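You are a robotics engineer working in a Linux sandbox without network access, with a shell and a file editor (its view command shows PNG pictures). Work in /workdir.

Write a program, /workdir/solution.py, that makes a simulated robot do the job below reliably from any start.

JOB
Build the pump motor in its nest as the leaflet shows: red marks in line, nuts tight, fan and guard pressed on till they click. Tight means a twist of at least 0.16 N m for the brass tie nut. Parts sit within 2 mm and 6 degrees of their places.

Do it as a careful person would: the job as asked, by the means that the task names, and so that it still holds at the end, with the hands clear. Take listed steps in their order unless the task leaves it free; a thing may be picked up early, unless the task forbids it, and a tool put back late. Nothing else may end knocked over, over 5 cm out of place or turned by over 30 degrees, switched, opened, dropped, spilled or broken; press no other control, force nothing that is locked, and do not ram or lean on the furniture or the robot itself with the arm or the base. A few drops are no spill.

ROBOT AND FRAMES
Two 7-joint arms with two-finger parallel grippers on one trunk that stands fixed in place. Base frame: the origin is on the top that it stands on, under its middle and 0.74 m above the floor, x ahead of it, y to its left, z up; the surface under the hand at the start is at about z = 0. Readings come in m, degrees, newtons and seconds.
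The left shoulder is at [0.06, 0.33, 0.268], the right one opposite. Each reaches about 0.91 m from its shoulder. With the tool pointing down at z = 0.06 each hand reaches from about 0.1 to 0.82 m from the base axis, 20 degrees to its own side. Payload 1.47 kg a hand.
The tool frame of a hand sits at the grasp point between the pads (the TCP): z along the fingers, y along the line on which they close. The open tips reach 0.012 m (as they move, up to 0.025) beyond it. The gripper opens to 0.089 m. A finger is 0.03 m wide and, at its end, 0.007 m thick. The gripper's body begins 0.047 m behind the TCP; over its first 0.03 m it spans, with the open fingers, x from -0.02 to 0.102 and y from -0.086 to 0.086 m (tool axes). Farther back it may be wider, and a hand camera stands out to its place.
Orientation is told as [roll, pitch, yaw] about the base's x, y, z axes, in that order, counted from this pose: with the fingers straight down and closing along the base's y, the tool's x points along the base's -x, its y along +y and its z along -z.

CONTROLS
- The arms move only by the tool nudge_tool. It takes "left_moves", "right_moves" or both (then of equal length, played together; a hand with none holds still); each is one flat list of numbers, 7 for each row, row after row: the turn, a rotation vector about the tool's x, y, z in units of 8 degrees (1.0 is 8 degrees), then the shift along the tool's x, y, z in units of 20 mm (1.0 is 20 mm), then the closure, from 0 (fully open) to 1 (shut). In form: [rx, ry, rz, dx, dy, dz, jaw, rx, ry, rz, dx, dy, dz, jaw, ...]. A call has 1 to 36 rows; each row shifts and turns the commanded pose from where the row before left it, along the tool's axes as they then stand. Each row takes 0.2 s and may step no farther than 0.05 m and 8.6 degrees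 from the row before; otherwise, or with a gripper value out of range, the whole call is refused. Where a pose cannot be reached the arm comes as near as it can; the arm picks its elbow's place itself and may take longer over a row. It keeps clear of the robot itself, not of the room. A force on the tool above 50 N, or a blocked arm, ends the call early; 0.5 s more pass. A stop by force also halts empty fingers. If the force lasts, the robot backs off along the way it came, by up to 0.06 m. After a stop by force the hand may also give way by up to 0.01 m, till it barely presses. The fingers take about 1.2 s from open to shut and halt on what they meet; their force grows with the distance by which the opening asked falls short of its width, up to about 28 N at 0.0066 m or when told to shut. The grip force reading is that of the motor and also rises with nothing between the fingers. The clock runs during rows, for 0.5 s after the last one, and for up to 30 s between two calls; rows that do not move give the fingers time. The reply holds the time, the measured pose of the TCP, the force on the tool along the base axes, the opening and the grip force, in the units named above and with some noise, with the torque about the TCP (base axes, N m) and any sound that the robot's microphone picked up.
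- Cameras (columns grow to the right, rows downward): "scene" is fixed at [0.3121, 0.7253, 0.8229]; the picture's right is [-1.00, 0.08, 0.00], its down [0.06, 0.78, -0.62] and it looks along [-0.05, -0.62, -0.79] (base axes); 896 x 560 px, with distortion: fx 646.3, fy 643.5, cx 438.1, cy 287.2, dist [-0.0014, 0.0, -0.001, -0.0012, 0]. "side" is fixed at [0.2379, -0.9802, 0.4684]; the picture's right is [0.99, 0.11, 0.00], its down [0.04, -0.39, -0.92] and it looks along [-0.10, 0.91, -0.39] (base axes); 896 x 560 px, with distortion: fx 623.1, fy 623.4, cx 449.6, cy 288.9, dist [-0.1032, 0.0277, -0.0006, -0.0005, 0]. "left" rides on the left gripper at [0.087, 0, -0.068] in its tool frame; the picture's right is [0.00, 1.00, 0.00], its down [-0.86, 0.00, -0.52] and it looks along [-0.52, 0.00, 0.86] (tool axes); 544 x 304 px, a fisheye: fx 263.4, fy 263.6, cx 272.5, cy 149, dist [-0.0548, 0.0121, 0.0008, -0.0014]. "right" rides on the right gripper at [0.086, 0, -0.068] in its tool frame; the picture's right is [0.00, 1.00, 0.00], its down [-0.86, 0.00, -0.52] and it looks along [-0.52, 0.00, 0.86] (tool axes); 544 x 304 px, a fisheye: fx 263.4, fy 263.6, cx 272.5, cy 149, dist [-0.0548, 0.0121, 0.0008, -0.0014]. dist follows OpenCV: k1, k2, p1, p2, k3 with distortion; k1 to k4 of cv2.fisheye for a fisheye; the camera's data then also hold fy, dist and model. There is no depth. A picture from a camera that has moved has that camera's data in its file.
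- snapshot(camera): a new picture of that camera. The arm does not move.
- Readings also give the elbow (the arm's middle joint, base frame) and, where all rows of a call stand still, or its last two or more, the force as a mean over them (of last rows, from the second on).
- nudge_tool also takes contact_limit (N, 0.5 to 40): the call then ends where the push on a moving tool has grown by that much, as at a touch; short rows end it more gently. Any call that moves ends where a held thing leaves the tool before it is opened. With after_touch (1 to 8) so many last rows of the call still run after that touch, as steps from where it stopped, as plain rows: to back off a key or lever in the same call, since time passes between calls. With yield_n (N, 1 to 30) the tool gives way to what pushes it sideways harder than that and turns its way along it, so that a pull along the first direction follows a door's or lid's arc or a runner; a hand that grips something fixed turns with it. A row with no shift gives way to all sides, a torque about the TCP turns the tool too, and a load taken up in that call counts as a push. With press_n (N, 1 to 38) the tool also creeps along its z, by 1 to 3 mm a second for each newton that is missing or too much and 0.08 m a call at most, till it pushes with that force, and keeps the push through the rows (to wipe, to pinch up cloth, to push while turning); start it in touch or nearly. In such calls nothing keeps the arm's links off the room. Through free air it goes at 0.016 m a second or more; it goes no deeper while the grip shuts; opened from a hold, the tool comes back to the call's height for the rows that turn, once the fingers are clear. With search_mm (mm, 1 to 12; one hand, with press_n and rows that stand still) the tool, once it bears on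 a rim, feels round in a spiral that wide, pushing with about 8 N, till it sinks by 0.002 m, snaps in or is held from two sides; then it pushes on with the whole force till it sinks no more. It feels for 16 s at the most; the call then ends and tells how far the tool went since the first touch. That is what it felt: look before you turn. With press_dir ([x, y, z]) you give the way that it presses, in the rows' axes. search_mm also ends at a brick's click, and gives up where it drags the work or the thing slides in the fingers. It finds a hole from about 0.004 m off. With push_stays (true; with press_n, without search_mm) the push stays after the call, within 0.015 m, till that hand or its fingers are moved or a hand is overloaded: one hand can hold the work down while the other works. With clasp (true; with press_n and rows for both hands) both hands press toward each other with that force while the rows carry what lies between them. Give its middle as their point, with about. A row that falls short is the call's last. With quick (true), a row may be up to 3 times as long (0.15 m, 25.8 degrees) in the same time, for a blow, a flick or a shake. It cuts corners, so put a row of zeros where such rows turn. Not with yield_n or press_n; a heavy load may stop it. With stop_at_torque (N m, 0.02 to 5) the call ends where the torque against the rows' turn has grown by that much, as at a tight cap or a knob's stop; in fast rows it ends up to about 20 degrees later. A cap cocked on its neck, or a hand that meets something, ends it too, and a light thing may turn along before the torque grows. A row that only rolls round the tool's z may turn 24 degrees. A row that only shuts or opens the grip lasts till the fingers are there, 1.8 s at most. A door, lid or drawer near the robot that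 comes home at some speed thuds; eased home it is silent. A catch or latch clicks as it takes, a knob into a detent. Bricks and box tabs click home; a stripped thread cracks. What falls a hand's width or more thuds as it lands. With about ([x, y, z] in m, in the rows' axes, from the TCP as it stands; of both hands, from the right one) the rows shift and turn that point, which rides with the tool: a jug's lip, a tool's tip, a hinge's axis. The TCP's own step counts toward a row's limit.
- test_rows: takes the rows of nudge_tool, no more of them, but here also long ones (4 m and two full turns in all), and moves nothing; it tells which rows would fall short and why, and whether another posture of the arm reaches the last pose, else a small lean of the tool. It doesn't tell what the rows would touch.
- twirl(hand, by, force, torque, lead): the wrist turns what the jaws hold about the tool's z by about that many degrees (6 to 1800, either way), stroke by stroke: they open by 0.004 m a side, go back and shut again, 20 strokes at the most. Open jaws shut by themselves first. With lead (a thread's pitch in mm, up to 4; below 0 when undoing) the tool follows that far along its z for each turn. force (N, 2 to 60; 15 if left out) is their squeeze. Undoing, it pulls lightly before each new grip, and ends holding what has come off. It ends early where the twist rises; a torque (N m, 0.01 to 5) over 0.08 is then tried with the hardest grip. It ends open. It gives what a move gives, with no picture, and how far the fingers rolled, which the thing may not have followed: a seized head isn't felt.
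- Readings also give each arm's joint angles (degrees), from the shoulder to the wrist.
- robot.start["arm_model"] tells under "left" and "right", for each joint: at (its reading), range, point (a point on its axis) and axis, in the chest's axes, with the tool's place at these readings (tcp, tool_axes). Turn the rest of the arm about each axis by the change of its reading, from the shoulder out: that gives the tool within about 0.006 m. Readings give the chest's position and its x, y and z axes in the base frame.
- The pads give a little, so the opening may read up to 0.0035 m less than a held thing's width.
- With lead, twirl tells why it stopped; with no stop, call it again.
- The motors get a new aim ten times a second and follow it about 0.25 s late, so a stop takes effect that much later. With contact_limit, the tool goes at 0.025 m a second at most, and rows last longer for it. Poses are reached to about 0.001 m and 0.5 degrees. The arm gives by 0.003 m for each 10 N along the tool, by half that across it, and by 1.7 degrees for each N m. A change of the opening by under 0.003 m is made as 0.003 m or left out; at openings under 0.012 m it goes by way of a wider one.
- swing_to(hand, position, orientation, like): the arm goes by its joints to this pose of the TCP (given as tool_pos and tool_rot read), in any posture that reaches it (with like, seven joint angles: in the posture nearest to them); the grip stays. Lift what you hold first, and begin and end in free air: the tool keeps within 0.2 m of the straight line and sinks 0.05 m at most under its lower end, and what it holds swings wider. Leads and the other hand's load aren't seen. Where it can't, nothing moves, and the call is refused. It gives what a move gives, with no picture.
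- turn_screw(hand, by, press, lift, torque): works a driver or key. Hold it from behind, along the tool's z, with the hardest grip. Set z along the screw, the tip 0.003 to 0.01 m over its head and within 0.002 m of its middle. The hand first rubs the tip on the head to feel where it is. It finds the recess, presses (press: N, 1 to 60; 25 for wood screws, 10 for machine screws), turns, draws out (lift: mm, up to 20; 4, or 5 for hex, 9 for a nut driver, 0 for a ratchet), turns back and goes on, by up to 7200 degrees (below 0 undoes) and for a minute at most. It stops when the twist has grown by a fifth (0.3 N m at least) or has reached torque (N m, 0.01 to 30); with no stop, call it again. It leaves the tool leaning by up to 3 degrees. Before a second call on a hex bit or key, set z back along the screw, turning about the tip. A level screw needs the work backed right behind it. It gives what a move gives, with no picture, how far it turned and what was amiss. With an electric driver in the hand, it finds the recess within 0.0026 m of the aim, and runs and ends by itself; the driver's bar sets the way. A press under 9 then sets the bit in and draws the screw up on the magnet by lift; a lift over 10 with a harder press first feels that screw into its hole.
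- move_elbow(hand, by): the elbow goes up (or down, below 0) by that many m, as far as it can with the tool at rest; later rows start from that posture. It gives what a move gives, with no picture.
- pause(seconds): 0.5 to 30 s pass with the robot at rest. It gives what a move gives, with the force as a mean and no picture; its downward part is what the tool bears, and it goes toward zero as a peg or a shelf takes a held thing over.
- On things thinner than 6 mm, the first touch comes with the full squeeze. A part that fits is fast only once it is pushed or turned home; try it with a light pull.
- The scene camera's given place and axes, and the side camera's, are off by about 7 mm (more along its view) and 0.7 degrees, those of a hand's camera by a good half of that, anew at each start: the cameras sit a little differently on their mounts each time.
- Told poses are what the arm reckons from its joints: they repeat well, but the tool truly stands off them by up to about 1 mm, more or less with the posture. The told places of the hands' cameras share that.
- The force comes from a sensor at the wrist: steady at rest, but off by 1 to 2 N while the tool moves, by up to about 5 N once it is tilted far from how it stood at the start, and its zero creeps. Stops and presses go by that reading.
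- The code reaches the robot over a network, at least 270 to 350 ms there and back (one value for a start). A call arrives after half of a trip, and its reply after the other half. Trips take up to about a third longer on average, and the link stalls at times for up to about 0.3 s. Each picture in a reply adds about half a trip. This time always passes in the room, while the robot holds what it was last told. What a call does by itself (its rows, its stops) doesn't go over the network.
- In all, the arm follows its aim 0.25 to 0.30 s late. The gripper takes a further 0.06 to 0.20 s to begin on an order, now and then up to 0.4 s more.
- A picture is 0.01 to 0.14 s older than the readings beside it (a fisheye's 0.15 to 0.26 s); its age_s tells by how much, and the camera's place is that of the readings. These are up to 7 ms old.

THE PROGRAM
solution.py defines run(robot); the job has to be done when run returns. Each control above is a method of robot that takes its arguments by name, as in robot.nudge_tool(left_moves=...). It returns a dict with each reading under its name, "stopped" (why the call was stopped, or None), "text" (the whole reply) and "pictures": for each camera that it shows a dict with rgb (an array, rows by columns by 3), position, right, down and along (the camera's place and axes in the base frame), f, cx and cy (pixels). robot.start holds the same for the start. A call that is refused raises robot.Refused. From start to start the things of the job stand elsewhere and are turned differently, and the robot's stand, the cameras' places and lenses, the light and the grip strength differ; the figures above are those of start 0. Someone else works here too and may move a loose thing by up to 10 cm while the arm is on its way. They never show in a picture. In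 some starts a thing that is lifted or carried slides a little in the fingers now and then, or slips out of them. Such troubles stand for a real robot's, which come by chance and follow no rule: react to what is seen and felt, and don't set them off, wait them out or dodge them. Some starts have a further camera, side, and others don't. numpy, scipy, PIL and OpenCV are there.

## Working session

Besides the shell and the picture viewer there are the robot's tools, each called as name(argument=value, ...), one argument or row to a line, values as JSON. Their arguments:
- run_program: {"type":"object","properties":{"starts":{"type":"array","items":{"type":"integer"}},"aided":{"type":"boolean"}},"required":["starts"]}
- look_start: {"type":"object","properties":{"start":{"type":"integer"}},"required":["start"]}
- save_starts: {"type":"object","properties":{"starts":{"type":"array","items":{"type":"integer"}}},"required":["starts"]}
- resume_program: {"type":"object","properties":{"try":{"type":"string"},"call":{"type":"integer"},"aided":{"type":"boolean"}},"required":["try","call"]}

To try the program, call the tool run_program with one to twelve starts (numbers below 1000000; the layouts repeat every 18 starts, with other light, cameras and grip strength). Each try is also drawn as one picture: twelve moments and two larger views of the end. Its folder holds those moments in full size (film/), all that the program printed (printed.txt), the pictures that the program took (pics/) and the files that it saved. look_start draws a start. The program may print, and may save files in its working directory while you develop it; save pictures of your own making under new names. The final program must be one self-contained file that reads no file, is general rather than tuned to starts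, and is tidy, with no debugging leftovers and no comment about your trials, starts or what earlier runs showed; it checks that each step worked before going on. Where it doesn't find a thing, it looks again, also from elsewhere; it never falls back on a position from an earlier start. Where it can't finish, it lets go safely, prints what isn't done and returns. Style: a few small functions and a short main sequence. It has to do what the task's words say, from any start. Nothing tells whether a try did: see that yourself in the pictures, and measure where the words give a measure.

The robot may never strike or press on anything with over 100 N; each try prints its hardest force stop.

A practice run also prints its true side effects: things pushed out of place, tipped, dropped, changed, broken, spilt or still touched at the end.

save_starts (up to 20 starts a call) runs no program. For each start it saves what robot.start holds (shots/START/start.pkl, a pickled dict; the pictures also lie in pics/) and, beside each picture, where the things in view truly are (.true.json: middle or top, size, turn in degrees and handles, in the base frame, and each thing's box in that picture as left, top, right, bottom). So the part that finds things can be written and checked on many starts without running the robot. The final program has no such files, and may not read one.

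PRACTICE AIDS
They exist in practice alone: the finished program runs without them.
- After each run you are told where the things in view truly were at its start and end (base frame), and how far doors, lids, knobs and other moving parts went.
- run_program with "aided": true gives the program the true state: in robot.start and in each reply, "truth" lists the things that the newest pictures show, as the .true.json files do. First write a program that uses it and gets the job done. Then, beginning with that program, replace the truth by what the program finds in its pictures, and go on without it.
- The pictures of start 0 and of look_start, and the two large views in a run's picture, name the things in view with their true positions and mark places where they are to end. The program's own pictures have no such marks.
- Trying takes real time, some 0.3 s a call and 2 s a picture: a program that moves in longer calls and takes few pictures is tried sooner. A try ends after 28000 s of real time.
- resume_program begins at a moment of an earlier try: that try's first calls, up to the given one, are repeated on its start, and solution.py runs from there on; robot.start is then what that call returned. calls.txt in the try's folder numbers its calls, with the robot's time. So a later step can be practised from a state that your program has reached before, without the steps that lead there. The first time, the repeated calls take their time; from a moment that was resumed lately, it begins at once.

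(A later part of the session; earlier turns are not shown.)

```bash
cd /workdir; wc -l src/*; cat src/p0* src/p1* src/p2*
```

```text
  102 src/p0_head.py
  158 src/p1_view.py
  124 src/p2_fit.py
  212 src/p3_parts.py
  123 src/p3z_rec.py
  221 src/p4_arm.py
  260 src/p5_cell.py
  203 src/p6_see.py
  177 src/p7_plan.py
  294 src/p8_do.py
 1874 total
"""Builds the pump motor in its nest, part by part, as the leaflet shows."""
import copy
import functools
import itertools
import re
from dataclasses import dataclass, field

import cv2
import numpy as np
from numpy.linalg import inv, norm
from scipy import ndimage
from scipy.spatial.transform import Rotation

MM = 0.001
UP = np.array([0.0, 0.0, 1.0])


class Mishap(Exception):
    """Something went otherwise than planned; the step can be tried again."""


class Trouble(Exception):
    """The job can't go on."""


# ---------------------------------------------------------------- geometry

def turn(axis, degrees):
    """The rotation by so many degrees about a unit axis."""
    return cv2.Rodrigues(np.radians(degrees) * np.asarray(axis, float))[0]


def wrap(degrees, period=360.0):
    return (degrees + period / 2) % period - period / 2


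def direction(degrees):
    return np.array([np.cos(np.radians(degrees)), np.sin(np.radians(degrees)), 0.0])


def bearing(vector):
    return float(np.degrees(np.arctan2(vector[1], vector[0])))


def apart(a, b):
    """The distance of two points as seen from above."""
    return float(np.hypot(a[0] - b[0], a[1] - b[1]))


def frame(position=(0, 0, 0), axes=np.eye(3)):
    pose = np.eye(4)
    pose[:3, :3], pose[:3, 3] = axes, position
    return pose


def upright(position, yaw=0.0):
    return frame(position, turn(UP, yaw))


def shifted(pose, shift):
    return frame(pose[:3, 3] + shift, pose[:3, :3])


def backed(pose, distance):
    return pose @ frame([0, 0, -distance])


def carry(pose, points):
    """Points of a frame, told in the frame that its pose is given in. Many poses give many sets of points."""
    origin = pose[:3, 3] if pose.ndim == 2 else pose[:, None, :3, 3]
    return np.asarray(points, float) @ pose[..., :3, :3].swapaxes(-1, -2) + origin


def motions(values):
    """Many poses from shifts (mm) and rotation vectors (degrees)."""
    poses = np.tile(np.eye(4), (len(values), 1, 1))
    poses[:, :3, :3], poses[:, :3, 3] = Rotation.from_rotvec(values[:, 3:], degrees=True).as_matrix(), values[:, :3] * MM
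    return poses


def lattice(x=(0,), y=(0,), z=(0,), roll=(0,), pitch=(0,), yaw=(0,)):
    """The poses for all combinations of these shifts (mm) and turns (degrees)."""
    return motions(np.array(list(itertools.product(x, y, z, roll, pitch, yaw)), float))


def yaw_of(pose):
    return bearing(pose[:3, 0])


def tilt_of(pose):
    return float(np.degrees(np.arccos(np.clip(pose[2, 2], -1, 1))))


def lean_of(up):
    """The pitch of a hand from the way up as told in its own frame."""
    return float(np.degrees(np.arctan2(up[0], -up[2])))


def tool_pose(position, heading, pitch=0.0):
    """Fingers down, the camera toward the heading, the fingers pitched toward the camera."""
    return frame(position, turn(UP, heading) @ turn([0, 1, 0], -pitch) @ np.diag([1.0, -1.0, -1.0]))


# ---------------------------------------------------------------- pictures

METAL, BLACK, BRASS, COPPER, RED, BLUE, SHADOW, SHADE, BENCH = range(9)
PALETTE = np.array([(92, 89, 87), (34, 34, 34), (100, 86, 27), (95, 50, 25), (125, 42, 45),
                    (28, 79, 153), (14, 19, 14), (37, 53, 43), (50, 75, 60)], np.float32)


def tone(rgb):
    """Redness, blueness and brightness, counted from the bench's in steps that tell parts apart."""
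    red, green, blue = np.moveaxis(np.log((rgb + 6) / (PALETTE[BENCH] + 6)), -1, 0)
    tones = np.stack([(red - green) / 0.4, (blue - green) / 0.45, green / 1.2], -1)
    return np.clip(tones, [-1.5, -2, -1], [2.7, 2, 0.2]).astype(np.float32)


def cleared(tones):
    plate = np.clip(2 - norm((tones - [0.97, 0.45, -0.5]) / [0.4, 0.4, 0.3], axis=-1), 0, 1)
    nest = np.clip(2 - norm((tones - [2.1, -0.45, 0]) / [0.6, 0.35, 0.6], axis=-1), 0, 1)
    return (tones * (1 - 0.85 * np.maximum(plate, nest)[..., None])).astype(np.float32)


def told_place(picture):
    axes = np.array([picture["right"], picture["down"], picture["along"]], float).T
    return frame(picture["position"], Rotation.from_matrix(axes).as_matrix())


class View:
    """A picture with its lens and place, and the arm that took it."""

    def __init__(self, picture, arm=None):
        self.picture, self.arm = picture, arm
        self.rgb = np.asarray(picture["rgb"])
        self.pose = arm.pose @ arm.mount if arm else told_place(picture)
        self.usable = np.zeros(self.rgb.shape[:2], np.float32)
        self.usable[2:-2, 2:-2] = 1
        if arm:
            self.tool = arm.pose
            rows, columns = np.indices(self.usable.shape)
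            self.usable[np.hypot(columns - picture["cx"], rows - picture["cy"]) > picture["f"]] = 0
            for corners in finger_boxes(arm.gap):
                outline = cv2.convexHull(self.pixels(carry(self.tool, corners)).astype(np.int32))
                cv2.fillConvexPoly(self.usable, outline, 0)
                cv2.polylines(self.usable, [outline], True, 0, 5)

    @property
    def eye(self):
        return self.pose[:3, 3]

    def blurred(self, pixels):
        return cv2.GaussianBlur(self.rgb.astype(np.float32), (0, 0), pixels)

    def slopes(self):
        return [cv2.Scharr(self.blurred(0.6), -1, *order) / 32 for order in ((1, 0), (0, 1))]

    def tones(self):
        """The picture's tones, balanced by the bench in it."""
        rgb = self.blurred(0.5)
        greenish = (norm(tone(rgb)[..., :2], axis=-1) < 0.55) & (rgb[..., 1] > 35) & (self.usable > 0)
        return tone(rgb * (PALETTE[BENCH] * 1.12 / np.median(rgb[greenish], 0) if greenish.sum() > 500 else 1))

    def cleared(self):
        """The tones with the nest and the dark fixture plates taken for bench."""
        return cleared(self.tones)

    def hide(self, balls):
        """Leaves out what lies behind these balls."""
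        distances = norm(balls[:, :3] - self.eye, axis=1)
        ahead = (balls[:, :3] - self.eye) @ self.pose[:3, 2] > 0.2 * distances
        sizes = self.picture["f"] * np.arcsin(np.minimum(balls[:, 3] / distances, 0.9))
        for pixel, size in zip(self.pixels(balls[ahead, :3]), sizes[ahead]):
            cv2.circle(self.usable, np.round(pixel).astype(int), round(size), 0, -1)

    def bare(self, points):
        """Whether the bench's green shows at these points, and whether they are in the picture at all."""
        pixels = self.pixels(points)
        return norm(sample(self.tones, pixels)[..., :2], axis=-1) < 0.5, sample(self.usable, pixels) > 0.99

    def pixels(self, points, pose=None):
        pose = self.pose if pose is None else pose
        x, y, z = np.moveaxis((points - pose[:3, 3]) @ pose[:3, :3], -1, 0)
        lens, k = self.picture, self.picture["dist"]
        off = np.hypot(x, y) + 1e-12
        angle = np.arctan2(off, z)
        if lens["model"] == "fisheye":
            t = np.minimum(angle, 1.5)
            scale = t * np.polyval([*k[3::-1], 1], t * t) / off
            x, y = x * scale, y * scale
        else:
            scale = np.tan(np.minimum(angle, 0.85)) / off
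            x, y = x * scale, y * scale
            r2 = x * x + y * y
            gain = 1 + r2 * (k[0] + r2 * (k[1] + r2 * k[4]))
            x, y = (x * gain + 2 * k[2] * x * y + k[3] * (r2 + 2 * x * x),
                    y * gain + 2 * k[3] * x * y + k[2] * (r2 + 2 * y * y))
        return np.stack([lens["f"] * x + lens["cx"], lens["fy"] * y + lens["cy"]], -1)


def sample(image, pixels, how=cv2.INTER_LINEAR):
    """The image's values at pixel places of any shape; zero outside it."""
    flat = pixels.reshape(-1, 2).astype(np.float32)
    padded = np.concatenate([flat, np.zeros((-len(flat) % 256, 2), np.float32)]).reshape(-1, 256, 2)
    values = cv2.remap(image, padded, None, how).reshape(-1, *image.shape[2:])
    return values[:len(flat)].reshape(*pixels.shape[:-1], *image.shape[2:])


def grid(middle, half, step):
    """Points of a level square, indexed by x and then y."""
    steps = np.arange(-round(half / step), round(half / step) + 1) * step
    x, y = np.meshgrid(steps, steps, indexing="ij")
    return np.asarray(middle) + np.stack([x, y, 0 * x], -1)


def redness(rgb):
    """Above zero on the orange nest, below it on the green bench."""
    return (rgb[..., 0] - rgb[..., 1]) / (rgb[..., 0] + rgb[..., 1] + 20)


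def spot_nest(views):
    """The nest's rough pose, with x toward the wall, or None."""
    step = 5 * MM
    points = grid([0.3, 0, 8 * MM], 0.55, step)
    layers = []
    for view in views:
        pixels = view.pixels(points)
        layers.append(np.clip(sample(redness(view.blurred(0.5)) * view.usable, pixels) / 0.1, -1, 1))
    best = (0.0, None)
    for yaw in range(-88, 90, 4):
        x, y, _ = np.moveaxis(np.abs(grid([0, 0, 0], 0.11, step) @ turn(UP, yaw)), -1, 0)
        beyond = np.maximum(x - 65 * MM, y - 52 * MM)
        inside, around = (beyond < 0) & (np.hypot(x, y) > 40 * MM), (beyond > 0) & (beyond < 18 * MM)
        kernel = (inside / inside.sum() - around / around.sum()).astype(np.float32) / 2
        score = sum(np.maximum(cv2.filter2D(layer, -1, kernel), 0) ** 3 for layer in layers)
        peak = np.unravel_index(score.argmax(), score.shape)
        if score[peak] > best[0]:
            best = (score[peak], upright(points[peak] * [1, 1, 0], yaw))
    return best


def fit_leaflet(views, nest):
    """The pose behind the nest at which the foot of the leaflet's face stands out best from the bench, and its score."""
    deep, wide, high = LEAFLET
    aside, up = (each.ravel() for each in np.meshgrid(np.linspace(-0.245, 0.245, 22), (-0.09, -0.03, 0.03, 0.1, 0.2)))
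    points = np.column_stack([(up - 1) * deep / 2 + np.minimum(up, 0) * deep, aside, np.maximum(up, 0) * high])
    inside, dice = (up > 0) & (np.abs(aside) < wide / 2), np.random.default_rng(0)
    middle, spreads = np.array([320, 0, 0, 0, 0, 0.0]), np.array([25, 55, 0, 0, 0, 10.0])
    for _ in range(8):
        values = dice.normal(middle, spreads, (400, 6))
        poses, scores = nest @ motions(values), 0
        for view in views:
            bare, seen = view.bare(carry(poses, points))
            shares = [np.sum((seen * (bare - 0.5))[:, zone], 1) / zone.sum() for zone in (inside, ~inside)]
            scores = scores + np.maximum(shares[1] - shares[0], 0) ** 2
        best = values[np.argsort(-scores)[:30]]
        middle, spreads = best.mean(0), 0.3 * spreads + 0.8 * best.std(0)
    return scores.max(), poses[scores.argmax()]

# ---------------------------------------------------------------- fitting outlines to pictures

# An outline is rows of: x, y, z of a point on a level edge, and x, y of the way across that edge.

def rim(radius, z, middle=(0, 0), span=(0, 360)):
    """A round edge; sizes in mm."""
    count = int(np.ceil((span[1] - span[0]) / 360 * np.clip(3 * radius, 12, 60)))
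    out = np.array([direction(span[0] + (span[1] - span[0]) * (i + 0.5) / count)[:2] for i in range(count)])
    return np.column_stack([(middle + radius * out) * MM, np.full(count, z * MM), out])


def edge(start, end, z):
    """A straight edge; sizes in mm."""
    run = np.subtract(end, start)
    count = int(np.ceil(np.hypot(*run) / 2.5))
    points = start + run * (np.arange(count)[:, None] + 0.5) / count
    return np.column_stack([points * MM, np.full(count, z * MM), np.tile([run[1], -run[0]] / np.hypot(*run), (count, 1))])


def mirrored(*outlines, signs=((1, 1), (1, -1))):
    outline = np.concatenate(outlines)
    return np.concatenate([outline * [x, y, 1, x, y] for x, y in signs])


def placed(outline, pose):
    return np.column_stack([carry(pose, outline[:, :3]), outline[:, 3:] @ pose[:2, :2].T])


ALL_ROUND = ((1, 1), (1, -1), (-1, 1), (-1, -1))


def edge_strength(view, pixels, normals):
    """How sharply the colour changes along the normals."""
    across = sum(sample(slope, pixels) * normals[..., i:i + 1] for i, slope in enumerate(view.slopes))
    return np.sqrt(np.mean(across ** 2, -1)) * (sample(view.usable, pixels) > 0.99)


def project_outline(view, camera, poses, outline):
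    """The pixels of an outline's points, and the picture's directions across it, at one pose or many."""
    ahead = outline[:, :3] + 0.2 * MM * np.cross(UP, np.c_[outline[:, 3:], 0 * outline[:, 0]])
    pixels = view.pixels(carry(poses, outline[:, :3]), camera)
    along = view.pixels(carry(poses, ahead), camera) - pixels
    return pixels, along[..., ::-1] * [1, -1] / (norm(along, axis=-1, keepdims=True) + 1e-9)


def nearest_edges(view, pixels, normals, reach):
    """How far along its normal each pixel is from a strong edge, and how much that edge counts."""
    steps = np.arange(-np.ceil(2 * reach) - 1, np.ceil(2 * reach) + 2) / 2
    strength = edge_strength(view, pixels[:, None] + steps[:, None] * normals[:, None], normals[:, None])
    before, here, after = strength[:, :-2], strength[:, 1:-1], strength[:, 2:]
    peaks = (here >= before) & (here > after) & (before > 0) & (after > 0)
    worth = peaks * here ** 2 / (here ** 2 + 16) * np.exp(-(steps[1:-1] / reach) ** 2)
    best = np.arange(len(pixels)), worth.argmax(1)
    between = (after - before)[best] / (2 * np.maximum((2 * here - before - after)[best], 1e-6))
    return steps[1:-1][best[1]] + np.clip(between, -1, 1) / 2, worth[best]


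def fit_outline(views, outline, placing, spreads, reaches):
    """The values that lay an outline best on the edges in the views, and the share of it that lies on one.

    placing(values, view) gives the camera's and the part's pose; spreads tell how far from zero the values may be."""
    spreads = np.array(spreads, float)
    values = np.zeros(len(spreads))
    for reach in reaches:
        normal, pull, support, seen = np.diag(0.25 / spreads ** 2), -0.25 * values / spreads ** 2, 0, 0
        for view in views:
            pixels, normals = project_outline(view, *placing(values, view), outline)
            misses, weights = nearest_edges(view, pixels, normals, reach)
            slopes = []
            for nudge in np.diag(spreads * 0.01):
                camera, pose = placing(values + nudge, view)
                slopes.append(np.sum((view.pixels(carry(pose, outline[:, :3]), camera) - pixels) * normals, 1))
            slopes = np.array(slopes) / (spreads[:, None] * 0.01)
            support += np.sum(weights * (np.abs(misses) < 0.8))
            seen += np.sum(sample(view.usable, pixels))
            weights /= 1 + (2.5 * misses / reach) ** 2
            normal, pull = normal + slopes * weights @ slopes.T, pull + slopes @ (weights * misses)
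        values = values + np.linalg.solve(normal, pull)
    return values, support / max(seen, len(outline) / 2)


def small_motion(values):
    """A pose from a shift (m) and a rotation vector (degrees)."""
    return frame(values[:3], turn(values[3:6], 1))


def scan_outline(views, outline, poses):
    """Of many like poses, the one at which most of an outline lies on edges."""
    scores = np.zeros(len(poses))
    for view, some in itertools.product(views, np.array_split(np.arange(len(poses)), 1 + len(poses) // 200)):
        strength = edge_strength(view, *project_outline(view, view.pose, poses[some], outline))
        scores[some] += np.mean(strength / (strength + 5), 1)
    return poses[scores.argmax()]


def fit_pose(views, outline, pose, spreads, reaches=(3, 2, 1.5, 1, 1)):
    """The worth and the pose of the best fit near a given pose. Spreads are in mm and degrees."""
    values, worth = fit_outline(views, outline, lambda values, view: (view.pose, pose @ small_motion(values)),
                                np.multiply(spreads, [MM] * 3 + [1] * 3), reaches)
    return worth, pose @ small_motion(values)


PLATE = mirrored(edge((67.35, 0), (67.35, 50), 10), edge((63, 54.55), (0, 54.55), 10), signs=ALL_ROUND)
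NEST = np.concatenate([PLATE, mirrored(
    rim(40, 18, span=(27, 90)), rim(33.3, 18, span=(27, 90)), rim(31.5, 10, span=(27, 90)),
    rim(4.5, 11, middle=(58, 45)), signs=ALL_ROUND)])


def calibrate(views, nest):
    """From views of the nest: a hand camera's true place on the hand, the nest's pose, and the fit's worth."""
    mount = views[0].arm.mount
    nearby = nest @ lattice(x=range(-22, 23, 2), y=range(-22, 23, 2), yaw=range(-10, 11, 2))
    found = [scan_outline([view], NEST, nearby) for view in views]
    nest = upright(np.median([pose[:3, 3] for pose in found], 0), np.median([yaw_of(pose) for pose in found]))

    def placing(values, view):
        return view.tool @ mount @ small_motion(values), nest @ upright([*values[6:8], 0], values[8])

    for outline, reaches in ((PLATE, (14, 10, 8, 6, 4, 3)), (NEST, (3, 2, 1.5, 1, 1, 1))):
        values, worth = fit_outline(views, outline, placing, [5 * MM] * 3 + [0.6] * 3 + [5 * MM] * 2 + [2], reaches)
        mount, nest = mount @ small_motion(values), placing(values, views[0])[1]
    return mount, nest, worth
```

```bash
cd /workdir; cat src/p3_parts.py src/p3z_rec.py
```

```text
# ---------------------------------------------------------------- the parts and their places

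ANY_WAY = tuple(range(0, 360, 15))
ACROSS_STUDS = (90, 270)


def tube(colour, radii, heights, at=(0, 0)):
    return *at, *radii, *heights, colour


@dataclass(eq=False)
class Kind:
    """A kind of part, in mm, in a frame at its foot: x toward the red marks, y along the studs."""
    name: str
    tubes: list             # upright tubes that fill it out: x, y, inner and outer radius, bottom, top, colour
    outline: np.ndarray     # its sharp edges as seen from above
    width: float            # between the pads
    tips: float             # the height of the fingertips on it
    band: tuple             # the heights between which the pads can hold it
    ledge: float = -99      # the top of a wider portion that the fingers have to stay above
    middle: float = 0       # x of the point between the pads
    headings: tuple = ANY_WAY
    period: int = 0         # the turn after which it looks the same; 0 if it is round
    reversible: bool = False
    hole: int = SHADOW      # the colour that shows through it
    rest: np.ndarray = field(default_factory=frame)     # how it lies on the bench

    @property
    def height(self):
        return max(each[5] for each in self.tubes) * MM

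    @property
    def radius(self):
        return max(np.hypot(x, y) + outer for x, y, _, outer, *_ in self.tubes) * MM

    def skin(self):
        """Points on the outside of its tubes, at most about 8 mm apart."""
        return MM * np.array([np.array([x, y, z]) + outer * direction(degrees)
                              for x, y, _, outer, bottom, top, _ in self.tubes
                              for z in np.linspace(bottom, top, 2 + int((top - bottom) / 12))
                              for degrees in np.arange(0, 360, 90 if outer < 6 else 30 if outer < 18 else 15)])

    def tipped(self, tilt):
        """The ways in which it may lie on the bench with its axis at a tilt."""
        turns = [turn([0, 1, 0], tilt) @ turn(UP, spin) for spin in range(0, self.period if tilt < 180 else 0, 90) or [0]]
        return [frame(-np.min(self.skin @ axes[2]) * UP, axes) for axes in turns]

    @property
    def standing(self):
        """Its usual way of lying, and ways of leaning on something."""
        return [self.rest] + self.tipped(30)

    @property
    def any_way(self):
        return self.standing + self.tipped(90) + ([] if self.reversible else self.tipped(180))


def rims(z, *radii):
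    return np.concatenate([rim(radius, z) for radius in radii])


def ring(name, radii, colours, height, tips, hole=SHADOW):
    tubes = [tube(colour, pair, (0, height)) for colour, pair in zip(colours, itertools.pairwise(radii))]
    return Kind(name, tubes, rims(height, *radii), 2 * radii[-1], tips, (0, height), reversible=True, hole=hole)


SHIELD = Kind(
    "end shield",
    [tube(METAL, (0, 31), (0, 22))] + [tube(METAL, (0, radius), (0, top), (0, side * y)) for side in (1, -1)
                                       for radius, top, y in ((11, 10, 33), (11.5, 10, 42), (3, 77, 44))],
    np.concatenate([rims(22, 31, 28.8), rim(24.9, 18), rims(16, 16, 14), rim(6.8, 6),
                    mirrored(edge((11, 34), (11, 50), 10), edge((8, 53), (3, 53), 10), signs=ALL_ROUND)]),
    width=62, tips=11, band=(4, 22), headings=ACROSS_STUDS, period=180)
BEARING = ring("black-sealed bearing", (5, 7.6, 10.4, 12.7), (METAL, BLACK, METAL), 8, tips=2.8)
STATOR = Kind(
    "stator", [tube(BLACK, (17, 28), (8, 38.2)), tube(COPPER, (19.3, 24), (0, 46.5))],
    np.concatenate([rim(27.9, 38.2), rims(47, 19.3, 22.1)]), width=56, tips=20, band=(8, 38), reversible=True)
ROTOR = Kind(
    "rotor", [tube(METAL, (0, 15.2), (13, 39)), tube(METAL, (0, 5), (0, 105))], np.concatenate([rim(15.15, 39), rim(4.7, 105)]),
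    width=10, tips=83, band=(45, 105), ledge=44)
SPACER = ring("brass spacer", (5.2, 7.85), (BRASS,), 15, tips=8)
CRANKCASE = Kind(
    "crankcase",
    [tube(METAL, (9, 31), (0, 28))] + [tube(METAL, radii, heights, (x, side * y)) for side in (1, -1) for radii, heights, x, y in (
        ((0, 10), (16, 28), 0, 32), ((3.1, 10.5), (16, 28), 0, 43.5), ((0, 2), (17, 25), -33, 17.3), ((0, 2), (17, 25), -40, 17.3),
        ((0, 3), (17, 45), -46.4, 16.5), ((0, 3), (17, 45), -46.4, 11), ((0, 3), (17, 38), -46.4, 3.5))],
    np.concatenate([rims(28, 28.7, 16, 14), rim(9, 21), mirrored(
        rim(31.1, 28, span=(0, 65)), rim(31.1, 28, span=(112, 140)), rim(3.1, 28, middle=(0, 44)),
        edge((10, 33), (10, 50), 28), edge((7, 53), (-7, 53), 28), edge((-10, 50), (-10, 33), 28),
        edge((-30, 15.5), (-42, 15.5), 25), edge((-28, 19), (-42, 19), 25), edge((-48.8, 0), (-48.8, 7), 38),
        edge((-43.6, 0), (-43.6, 7), 38), edge((-49, 18), (-49, 9), 45), edge((-43.8, 9), (-43.8, 18), 45),
        edge((-44, 19.2), (-49, 19.2), 45))]),
    width=80, tips=17, band=(14, 28), middle=-9, headings=ACROSS_STUDS, period=360)
NUT = Kind(
    "brass tie nut", [tube(BRASS, (2.8, 10.3), (3, 14)), tube(BRASS, (2.8, 7), (0, 3))], rims(14, 10.3, 2.8),
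    width=20.6, tips=4, band=(3, 14))
ECCENTRIC = Kind(
    "eccentric",
    [tube(BLACK, (0, radius), (1, 8), (x, side * y)) for side in (1, -1)
     for radius, x, y in ((9, 9, 12), (9, 14, 5), (7, 1, 10))]
    + [tube(BLACK, (4.8, 13), (1, 8), (-1, 0)), tube(METAL, (6, 10), (8, 16), (-3, 0)), tube(METAL, (4.8, 7), (0, 16))]
    + [tube(RED, (0, 2.3), (1, 8.5), (x, 0)) for x in (18.5, 22)],
    np.concatenate([rim(10, 16, middle=(-3, 0)), rim(4.8, 16), mirrored(
        rim(24, 8, span=(0, 62)), edge((8.8, 21.4), (-6, 13), 8), *(edge((x, 2), (x + 5, 2), 8.3) for x in (17, 17.8, 18.6)))]),
    width=20, tips=9.5, band=(9, 16), ledge=8, middle=-3, period=360)
RED_BEARING = ring("red-sealed bearing", (9.9, 12, 14, 15.75), (METAL, RED, METAL), 8, tips=2.5, hole=SHADE)
ROD = Kind(
    "piston rod",
    [tube(METAL, (16.7, 19.3), (0, 8))] + [tube(METAL, (0, 4.6), (1, 7), (x, 0)) for x in (-23, -30, -37, -44, -51)]
    + [tube(COPPER, (0, 2.7), (4 - half, 4 + half), (-57, y)) for y, half in ((-14, 9), (-7, 15), (0, 17), (7, 15), (14, 9))],
    np.concatenate([rim(19.2, 8, span=(-155, 155)), rim(16.7, 8), mirrored(
        edge((-22, 4.6), (-50, 4.6), 7), edge((-54.2, 0), (-54.2, 5), 20.7), edge((-59.6, 5), (-59.6, 0), 20.7))]),
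    width=39, tips=2.2, band=(0, 8), headings=(0, 180), period=360, reversible=True, hole=SHADE,
    rest=frame(3.3 * MM * UP, turn([0, 1, 0], 9.6)))
COLLAR = ring("blue collar", (5, 10.9), (BLUE,), 10, tips=2.5)
FAN = Kind(
    "fan", [tube(METAL, (4.75, 24.4), (0, 14))],
    rims(14, 24.4, 22.4, 10, 4.75), width=48.8, tips=4, band=(0, 14), reversible=True)
GUARD = Kind(
    "guard",
    [tube(BLACK, (25.2, 31.9), (51, 54.4)), tube(BLACK, (0, 11.9), (51, 66))]
    + [tube(BLACK, radii, (51, 52.8)) for radii in ((15.3, 17.3), (20.4, 22.3))]
    + [tube(BLACK, (0, 3), (0, 52), 30 * direction(degrees)[:2]) for degrees in range(45, 360, 90)],
    np.concatenate([rims(54.4, 31.9, 25.2), rim(11.9, 66),
                    mirrored(edge((10.5, 8.4), (18.5, 16.4), 53), edge((16.4, 18.5), (8.4, 10.5), 53), signs=ALL_ROUND)]),
    width=24, tips=56, band=(55, 66), ledge=54.4, period=90, hole=SHADE)


@dataclass(eq=False, frozen=True)
class Thing:
    """A part and where it is."""
    kind: Kind
    pose: np.ndarray

    @property
    def position(self):
        return self.pose[:3, 3]

    @property
    def centre(self):
        return carry(self.pose, self.kind.height / 2 * UP)

    @property
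    def flipped(self):
        return Thing(self.kind, self.pose @ frame(sum(self.kind.band) * MM * UP, turn([1, 0, 0], 180)))

    @property
    def levelled(self):
        return Thing(self.kind, upright(self.position * [1, 1, 0], yaw_of(self.pose)) @ self.kind.rest)

    @property
    def aslant(self):
        """By how many degrees it is off its usual way of lying."""
        return float(np.degrees(np.arccos(np.clip(self.pose[2, :3] @ self.kind.rest[2, :3], -1, 1))))

    @property
    def plain(self):
        """Whether it lies on the bare bench in its usual way."""
        return self.aslant < 3.5 and self.position[2] - self.kind.rest[2, 3] < 2 * MM

    def balls(self):
        return np.column_stack([carry(self.pose, self.kind.skin), np.full(len(self.kind.skin), 2 * MM)])

    def cylinders(self):
        """Upright cylinders round it: x, y, radius, bottom, top."""
        tilt, rows = np.radians(tilt_of(self.pose)), []
        for x, y, _, outer, bottom, top, _ in self.kind.tubes:
            count = 1 + int((top - bottom) * np.sin(tilt) / 8)
            length = (top - bottom) / count
            half = length / 2 * abs(np.cos(tilt)) + outer * np.sin(tilt)
            for z in bottom + length * (np.arange(count) + 0.5):
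                at = carry(self.pose, np.array([x, y, z]) * MM) / MM
                rows.append((*at[:2], np.hypot(outer, length / 2 * np.sin(tilt)), at[2] - half, at[2] + half))
        return np.array(rows) * MM


@dataclass(eq=False)
class Step:
    """A step of the leaflet. Places are in mm, in the frame of the motor on the bench."""
    kind: Kind
    place: tuple            # of the part's foot when it is home
    entry: float            # the height of its foot where it first meets the motor
    drop: float = 0         # how far short of home the fingers let it go
    headings: tuple = ANY_WAY

    @property
    def seat(self):
        return upright(np.array(self.place) * MM)


NUT_STEPS = [Step(NUT, (0, y, 78), 87, drop=6.5) for y in (44, -44)]
ECCENTRIC_STEP = Step(ECCENTRIC, (0, 0, 80), 122)
STEPS = [
    Step(SHIELD, (0, 0, 10), 18, headings=ACROSS_STUDS),
    Step(BEARING, (0, 0, 21), 26, drop=2.3, headings=ACROSS_STUDS),
    Step(STATOR, (0, 0, 18), 32, headings=ACROSS_STUDS),
    Step(ROTOR, (0, 0, 17), 54),
    Step(SPACER, (0, 0, 56), 122, drop=2),
    Step(CRANKCASE, (0, 0, 51), 72),
    *NUT_STEPS,
    Step(BEARING, (0, 0, 72), 122, drop=4.3),
    ECCENTRIC_STEP,
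    Step(RED_BEARING, (-3, 0, 88), 96),
    Step(ROD, (-3, 0, 88), 97),
    Step(COLLAR, (0, 0, 96), 122),
    Step(FAN, (0, 0, 106), 122),
    Step(GUARD, (0, 0, 74), 82),
]

# ---------------------------------------------------------------- recognising parts

def aspect(kind, pose, eye):
    """How a part looks to a hand camera at a place: points in its own frame, and the tone to be expected at each."""
    centre, size = kind.height / 2 * UP, np.hypot(kind.radius, kind.height / 2) + 5 * MM
    eye, step = carry(inv(pose), eye), np.clip(size / 32, 0.5 * MM, 1.2 * MM)
    distance = norm(eye - centre)
    axes = Rotation.align_vectors(eye - centre, UP)[0].as_matrix()
    rays = centre + grid([0, 0, 0], size, step) @ axes.T - eye
    rays /= norm(rays, axis=-1, keepdims=True)
    depth, colours, sure = np.full(rays.shape[:2], np.inf), np.full(rays.shape[:2], BENCH), np.ones(rays.shape[:2], bool)
    for *sizes, colour in kind.tubes:
        reached, normals = meet_tube(eye, rays, *np.array(sizes) * MM)
        mirrors_bench = (rays - 2 * normals * np.sum(rays * normals, -1, keepdims=True)) @ pose[2, :3] < 0.1
        nearer = reached < depth
        depth[nearer], colours[nearer] = reached[nearer], colour
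        sure[nearer] = ~(mirrors_bench[nearer] & (colour in (METAL, BRASS)))
    missed = np.isinf(depth)
    colours[missed & ndimage.binary_fill_holes(~missed)] = kind.hole
    away, nearest = ndimage.distance_transform_edt(missed, return_indices=True)
    tones = tone(cv2.GaussianBlur(PALETTE[colours], (0, 0), distance / 260 / step))
    chosen = np.random.default_rng(0).permutation(np.flatnonzero(sure & ((away * step < 5 * MM) | (colours != BENCH))))[:400]
    points = eye + rays * depth[tuple(nearest)][..., None]
    return points.reshape(-1, 3)[chosen], tones.reshape(-1, 3)[chosen], (colours >= SHADE).ravel()[chosen]


def meet_tube(eye, rays, x, y, inner, outer, bottom, top):
    """How far rays go till they meet an upright tube (infinite if they miss it), and its normals there."""
    start, flat = eye[:2] - (x, y), rays[..., :2]
    a, b = np.sum(flat ** 2, -1) + 1e-12, flat @ start

    def crossings(radius):
        with np.errstate(invalid="ignore"):
            root = np.sqrt(b ** 2 - a * (start @ start - radius ** 2))
        return (-b - root) / a, (-b + root) / a

    (enter, leave), (bore, wall) = crossings(outer), crossings(inner)
    near, far = np.sort((np.array([bottom, top])[:, None, None] - eye[2]) / (rays[..., 2] + 1e-12), 0)
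    reached = np.maximum(enter, near)
    reached = np.where((reached > bore) & (reached < wall), wall, reached)
    radial = start + flat * reached[..., None]
    normals = np.where((reached == near)[..., None], UP, np.dstack([radial / (norm(radial, axis=-1, keepdims=True) + 1e-12), 0 * a]))
    return np.where(reached <= np.minimum(leave, far), reached, np.inf), normals


def likeness(view, poses, points, tones, ground):
    """How well a view agrees with a part's aspect at each of many poses: 1 if fully, 0 if only by chance."""
    pixels = view.pixels(carry(poses, points))
    seen, plain, clear = (sample(image, pixels) for image in (view.usable, view.tones, view.cleared))

    def discord(roll):
        misses = np.where(np.roll(ground, roll)[:, None], clear, plain) - np.roll(tones, roll, 0)
        return np.sum(seen * (1 - np.exp(-np.einsum("pnc,pnc->pn", misses, misses))), 1) + 1e-6

    return (1 - 2 * discord(0) / (discord(1) + discord(2))) * np.minimum(1, 1.3 * seen.mean(1))


def refine(views, thing, spreads, rounds=4, count=60):
    """The likeness and the place of a part near a given one. Spreads (mm, degrees) are along the base's axes."""
    aspects = [aspect(thing.kind, thing.pose, view.eye) for view in views]
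    dice, middle, spreads = np.random.default_rng(0), np.zeros(6), np.array(spreads, float)
    pivot, idle = frame(thing.centre), thing.pose[:3, 2] * (thing.kind.period == 0)
    for _ in range(rounds):
        values = middle + np.vstack([np.zeros(6), dice.normal(0, spreads, (count, 6))])
        values[:, 3:] -= np.outer(values[:, 3:] @ idle, idle)
        poses = pivot @ motions(values) @ inv(pivot) @ thing.pose
        scores = np.mean([likeness(view, poses, *each) for view, each in zip(views, aspects)], 0)
        best = values[np.argsort(-scores)[:count // 8]]
        middle, spreads = best.mean(0), 0.3 * spreads + 0.8 * best.std(0)
    return scores.max(), Thing(thing.kind, poses[scores.argmax()])


def correlate(shown, points, tones, half):
    """How well tones at level points (in cells) go with a map of tones, at each shift."""
    shown, pattern = shown - tones.mean(0), np.zeros((2 * half + 1, 2 * half + 1, 4), np.float32)
    tones = tones - tones.mean(0)
    np.add.at(pattern, tuple(np.round(points + half).astype(int).T[:2]), np.c_[tones, np.ones(len(tones))])
    spread = cv2.matchTemplate(np.sum(shown ** 2, -1), pattern[..., 3], cv2.TM_CCORR) + np.sum(tones ** 2)
    return 2 * cv2.matchTemplate(shown, pattern[..., :3], cv2.TM_CCORR) / spread


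def candidates(view, kind, rest, middle, reach):
    """The likeliest places, within reach of a spot, of a part that rests in a given way."""
    points, tones, _ = aspect(kind, rest, 2 * view.eye[2] * UP)
    points, step = carry(rest, points), view.eye[2] / 170
    half = int(norm(points[:, :2], axis=1).max() / step) + 2
    spots = grid([*middle[:2], np.median(points[:, 2])], reach + half * step, step)
    pixels, spots = view.pixels(spots), spots[half:-half, half:-half]
    turns, found = range(0, 360 if 15 < tilt_of(rest) < 165 else kind.period, 12) or [0], []
    for image, expected in ((view.tones, tones), (view.cleared, cleared(tones))):
        shown = sample(image * view.usable[..., None], pixels)
        scores = [correlate(shown, points @ turn(UP, -degrees) / step, expected, half) for degrees in turns]
        best, scores = np.argmax(scores, 0), np.max(scores, 0) * (norm((spots - middle)[..., :2], axis=-1) < reach)
        for _ in range(2):
            peak = np.unravel_index(scores.argmax(), scores.shape)
            found.append((scores[peak], Thing(kind, upright(spots[peak] * [1, 1, 0], turns[best[peak]]) @ rest)))
            scores[norm(spots - spots[peak], axis=-1) < 0.018] = 0
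    return [each for each in found if each[0] > 0.3]


def best_views(views, thing, count):
    """The views that show a part best."""
    def worth(view):
        seen = sample(view.usable, view.pixels(thing.balls[:, :3])).mean()
        return (seen > 0.5) * seen ** 2 * (view.eye[2] / norm(view.eye - thing.position)) ** 4 / view.eye[2]

    return [view for view in sorted(views, key=worth, reverse=True)[:count] if worth(view) > 0]


def recognise(views, kind, rests, searches):
    """Places of a kind of part with their likeness, best first. A search is a view, a spot and a reach."""
    found = []
    for rest in rests:
        proposed = [each for view, *where in searches for each in candidates(view, kind, rest, *where)]
        tried = []
        for _, thing in sorted(proposed, key=lambda each: -each[0]):
            showing = best_views(views, thing, 3)
            new = all(np.sum(np.abs(thing.pose - each.pose)[:2] * [0.02, 0, 0.02, 1]) > 0.012 for each in tried)
            if showing and new and len(tried) < min(2 + len(searches), 8):
                tried.append(thing)
                found.append(refine(showing, thing, (2, 2, 0, 0, 0, 6), 3, 40))
    return sorted(found, key=lambda each: -each[0])
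```

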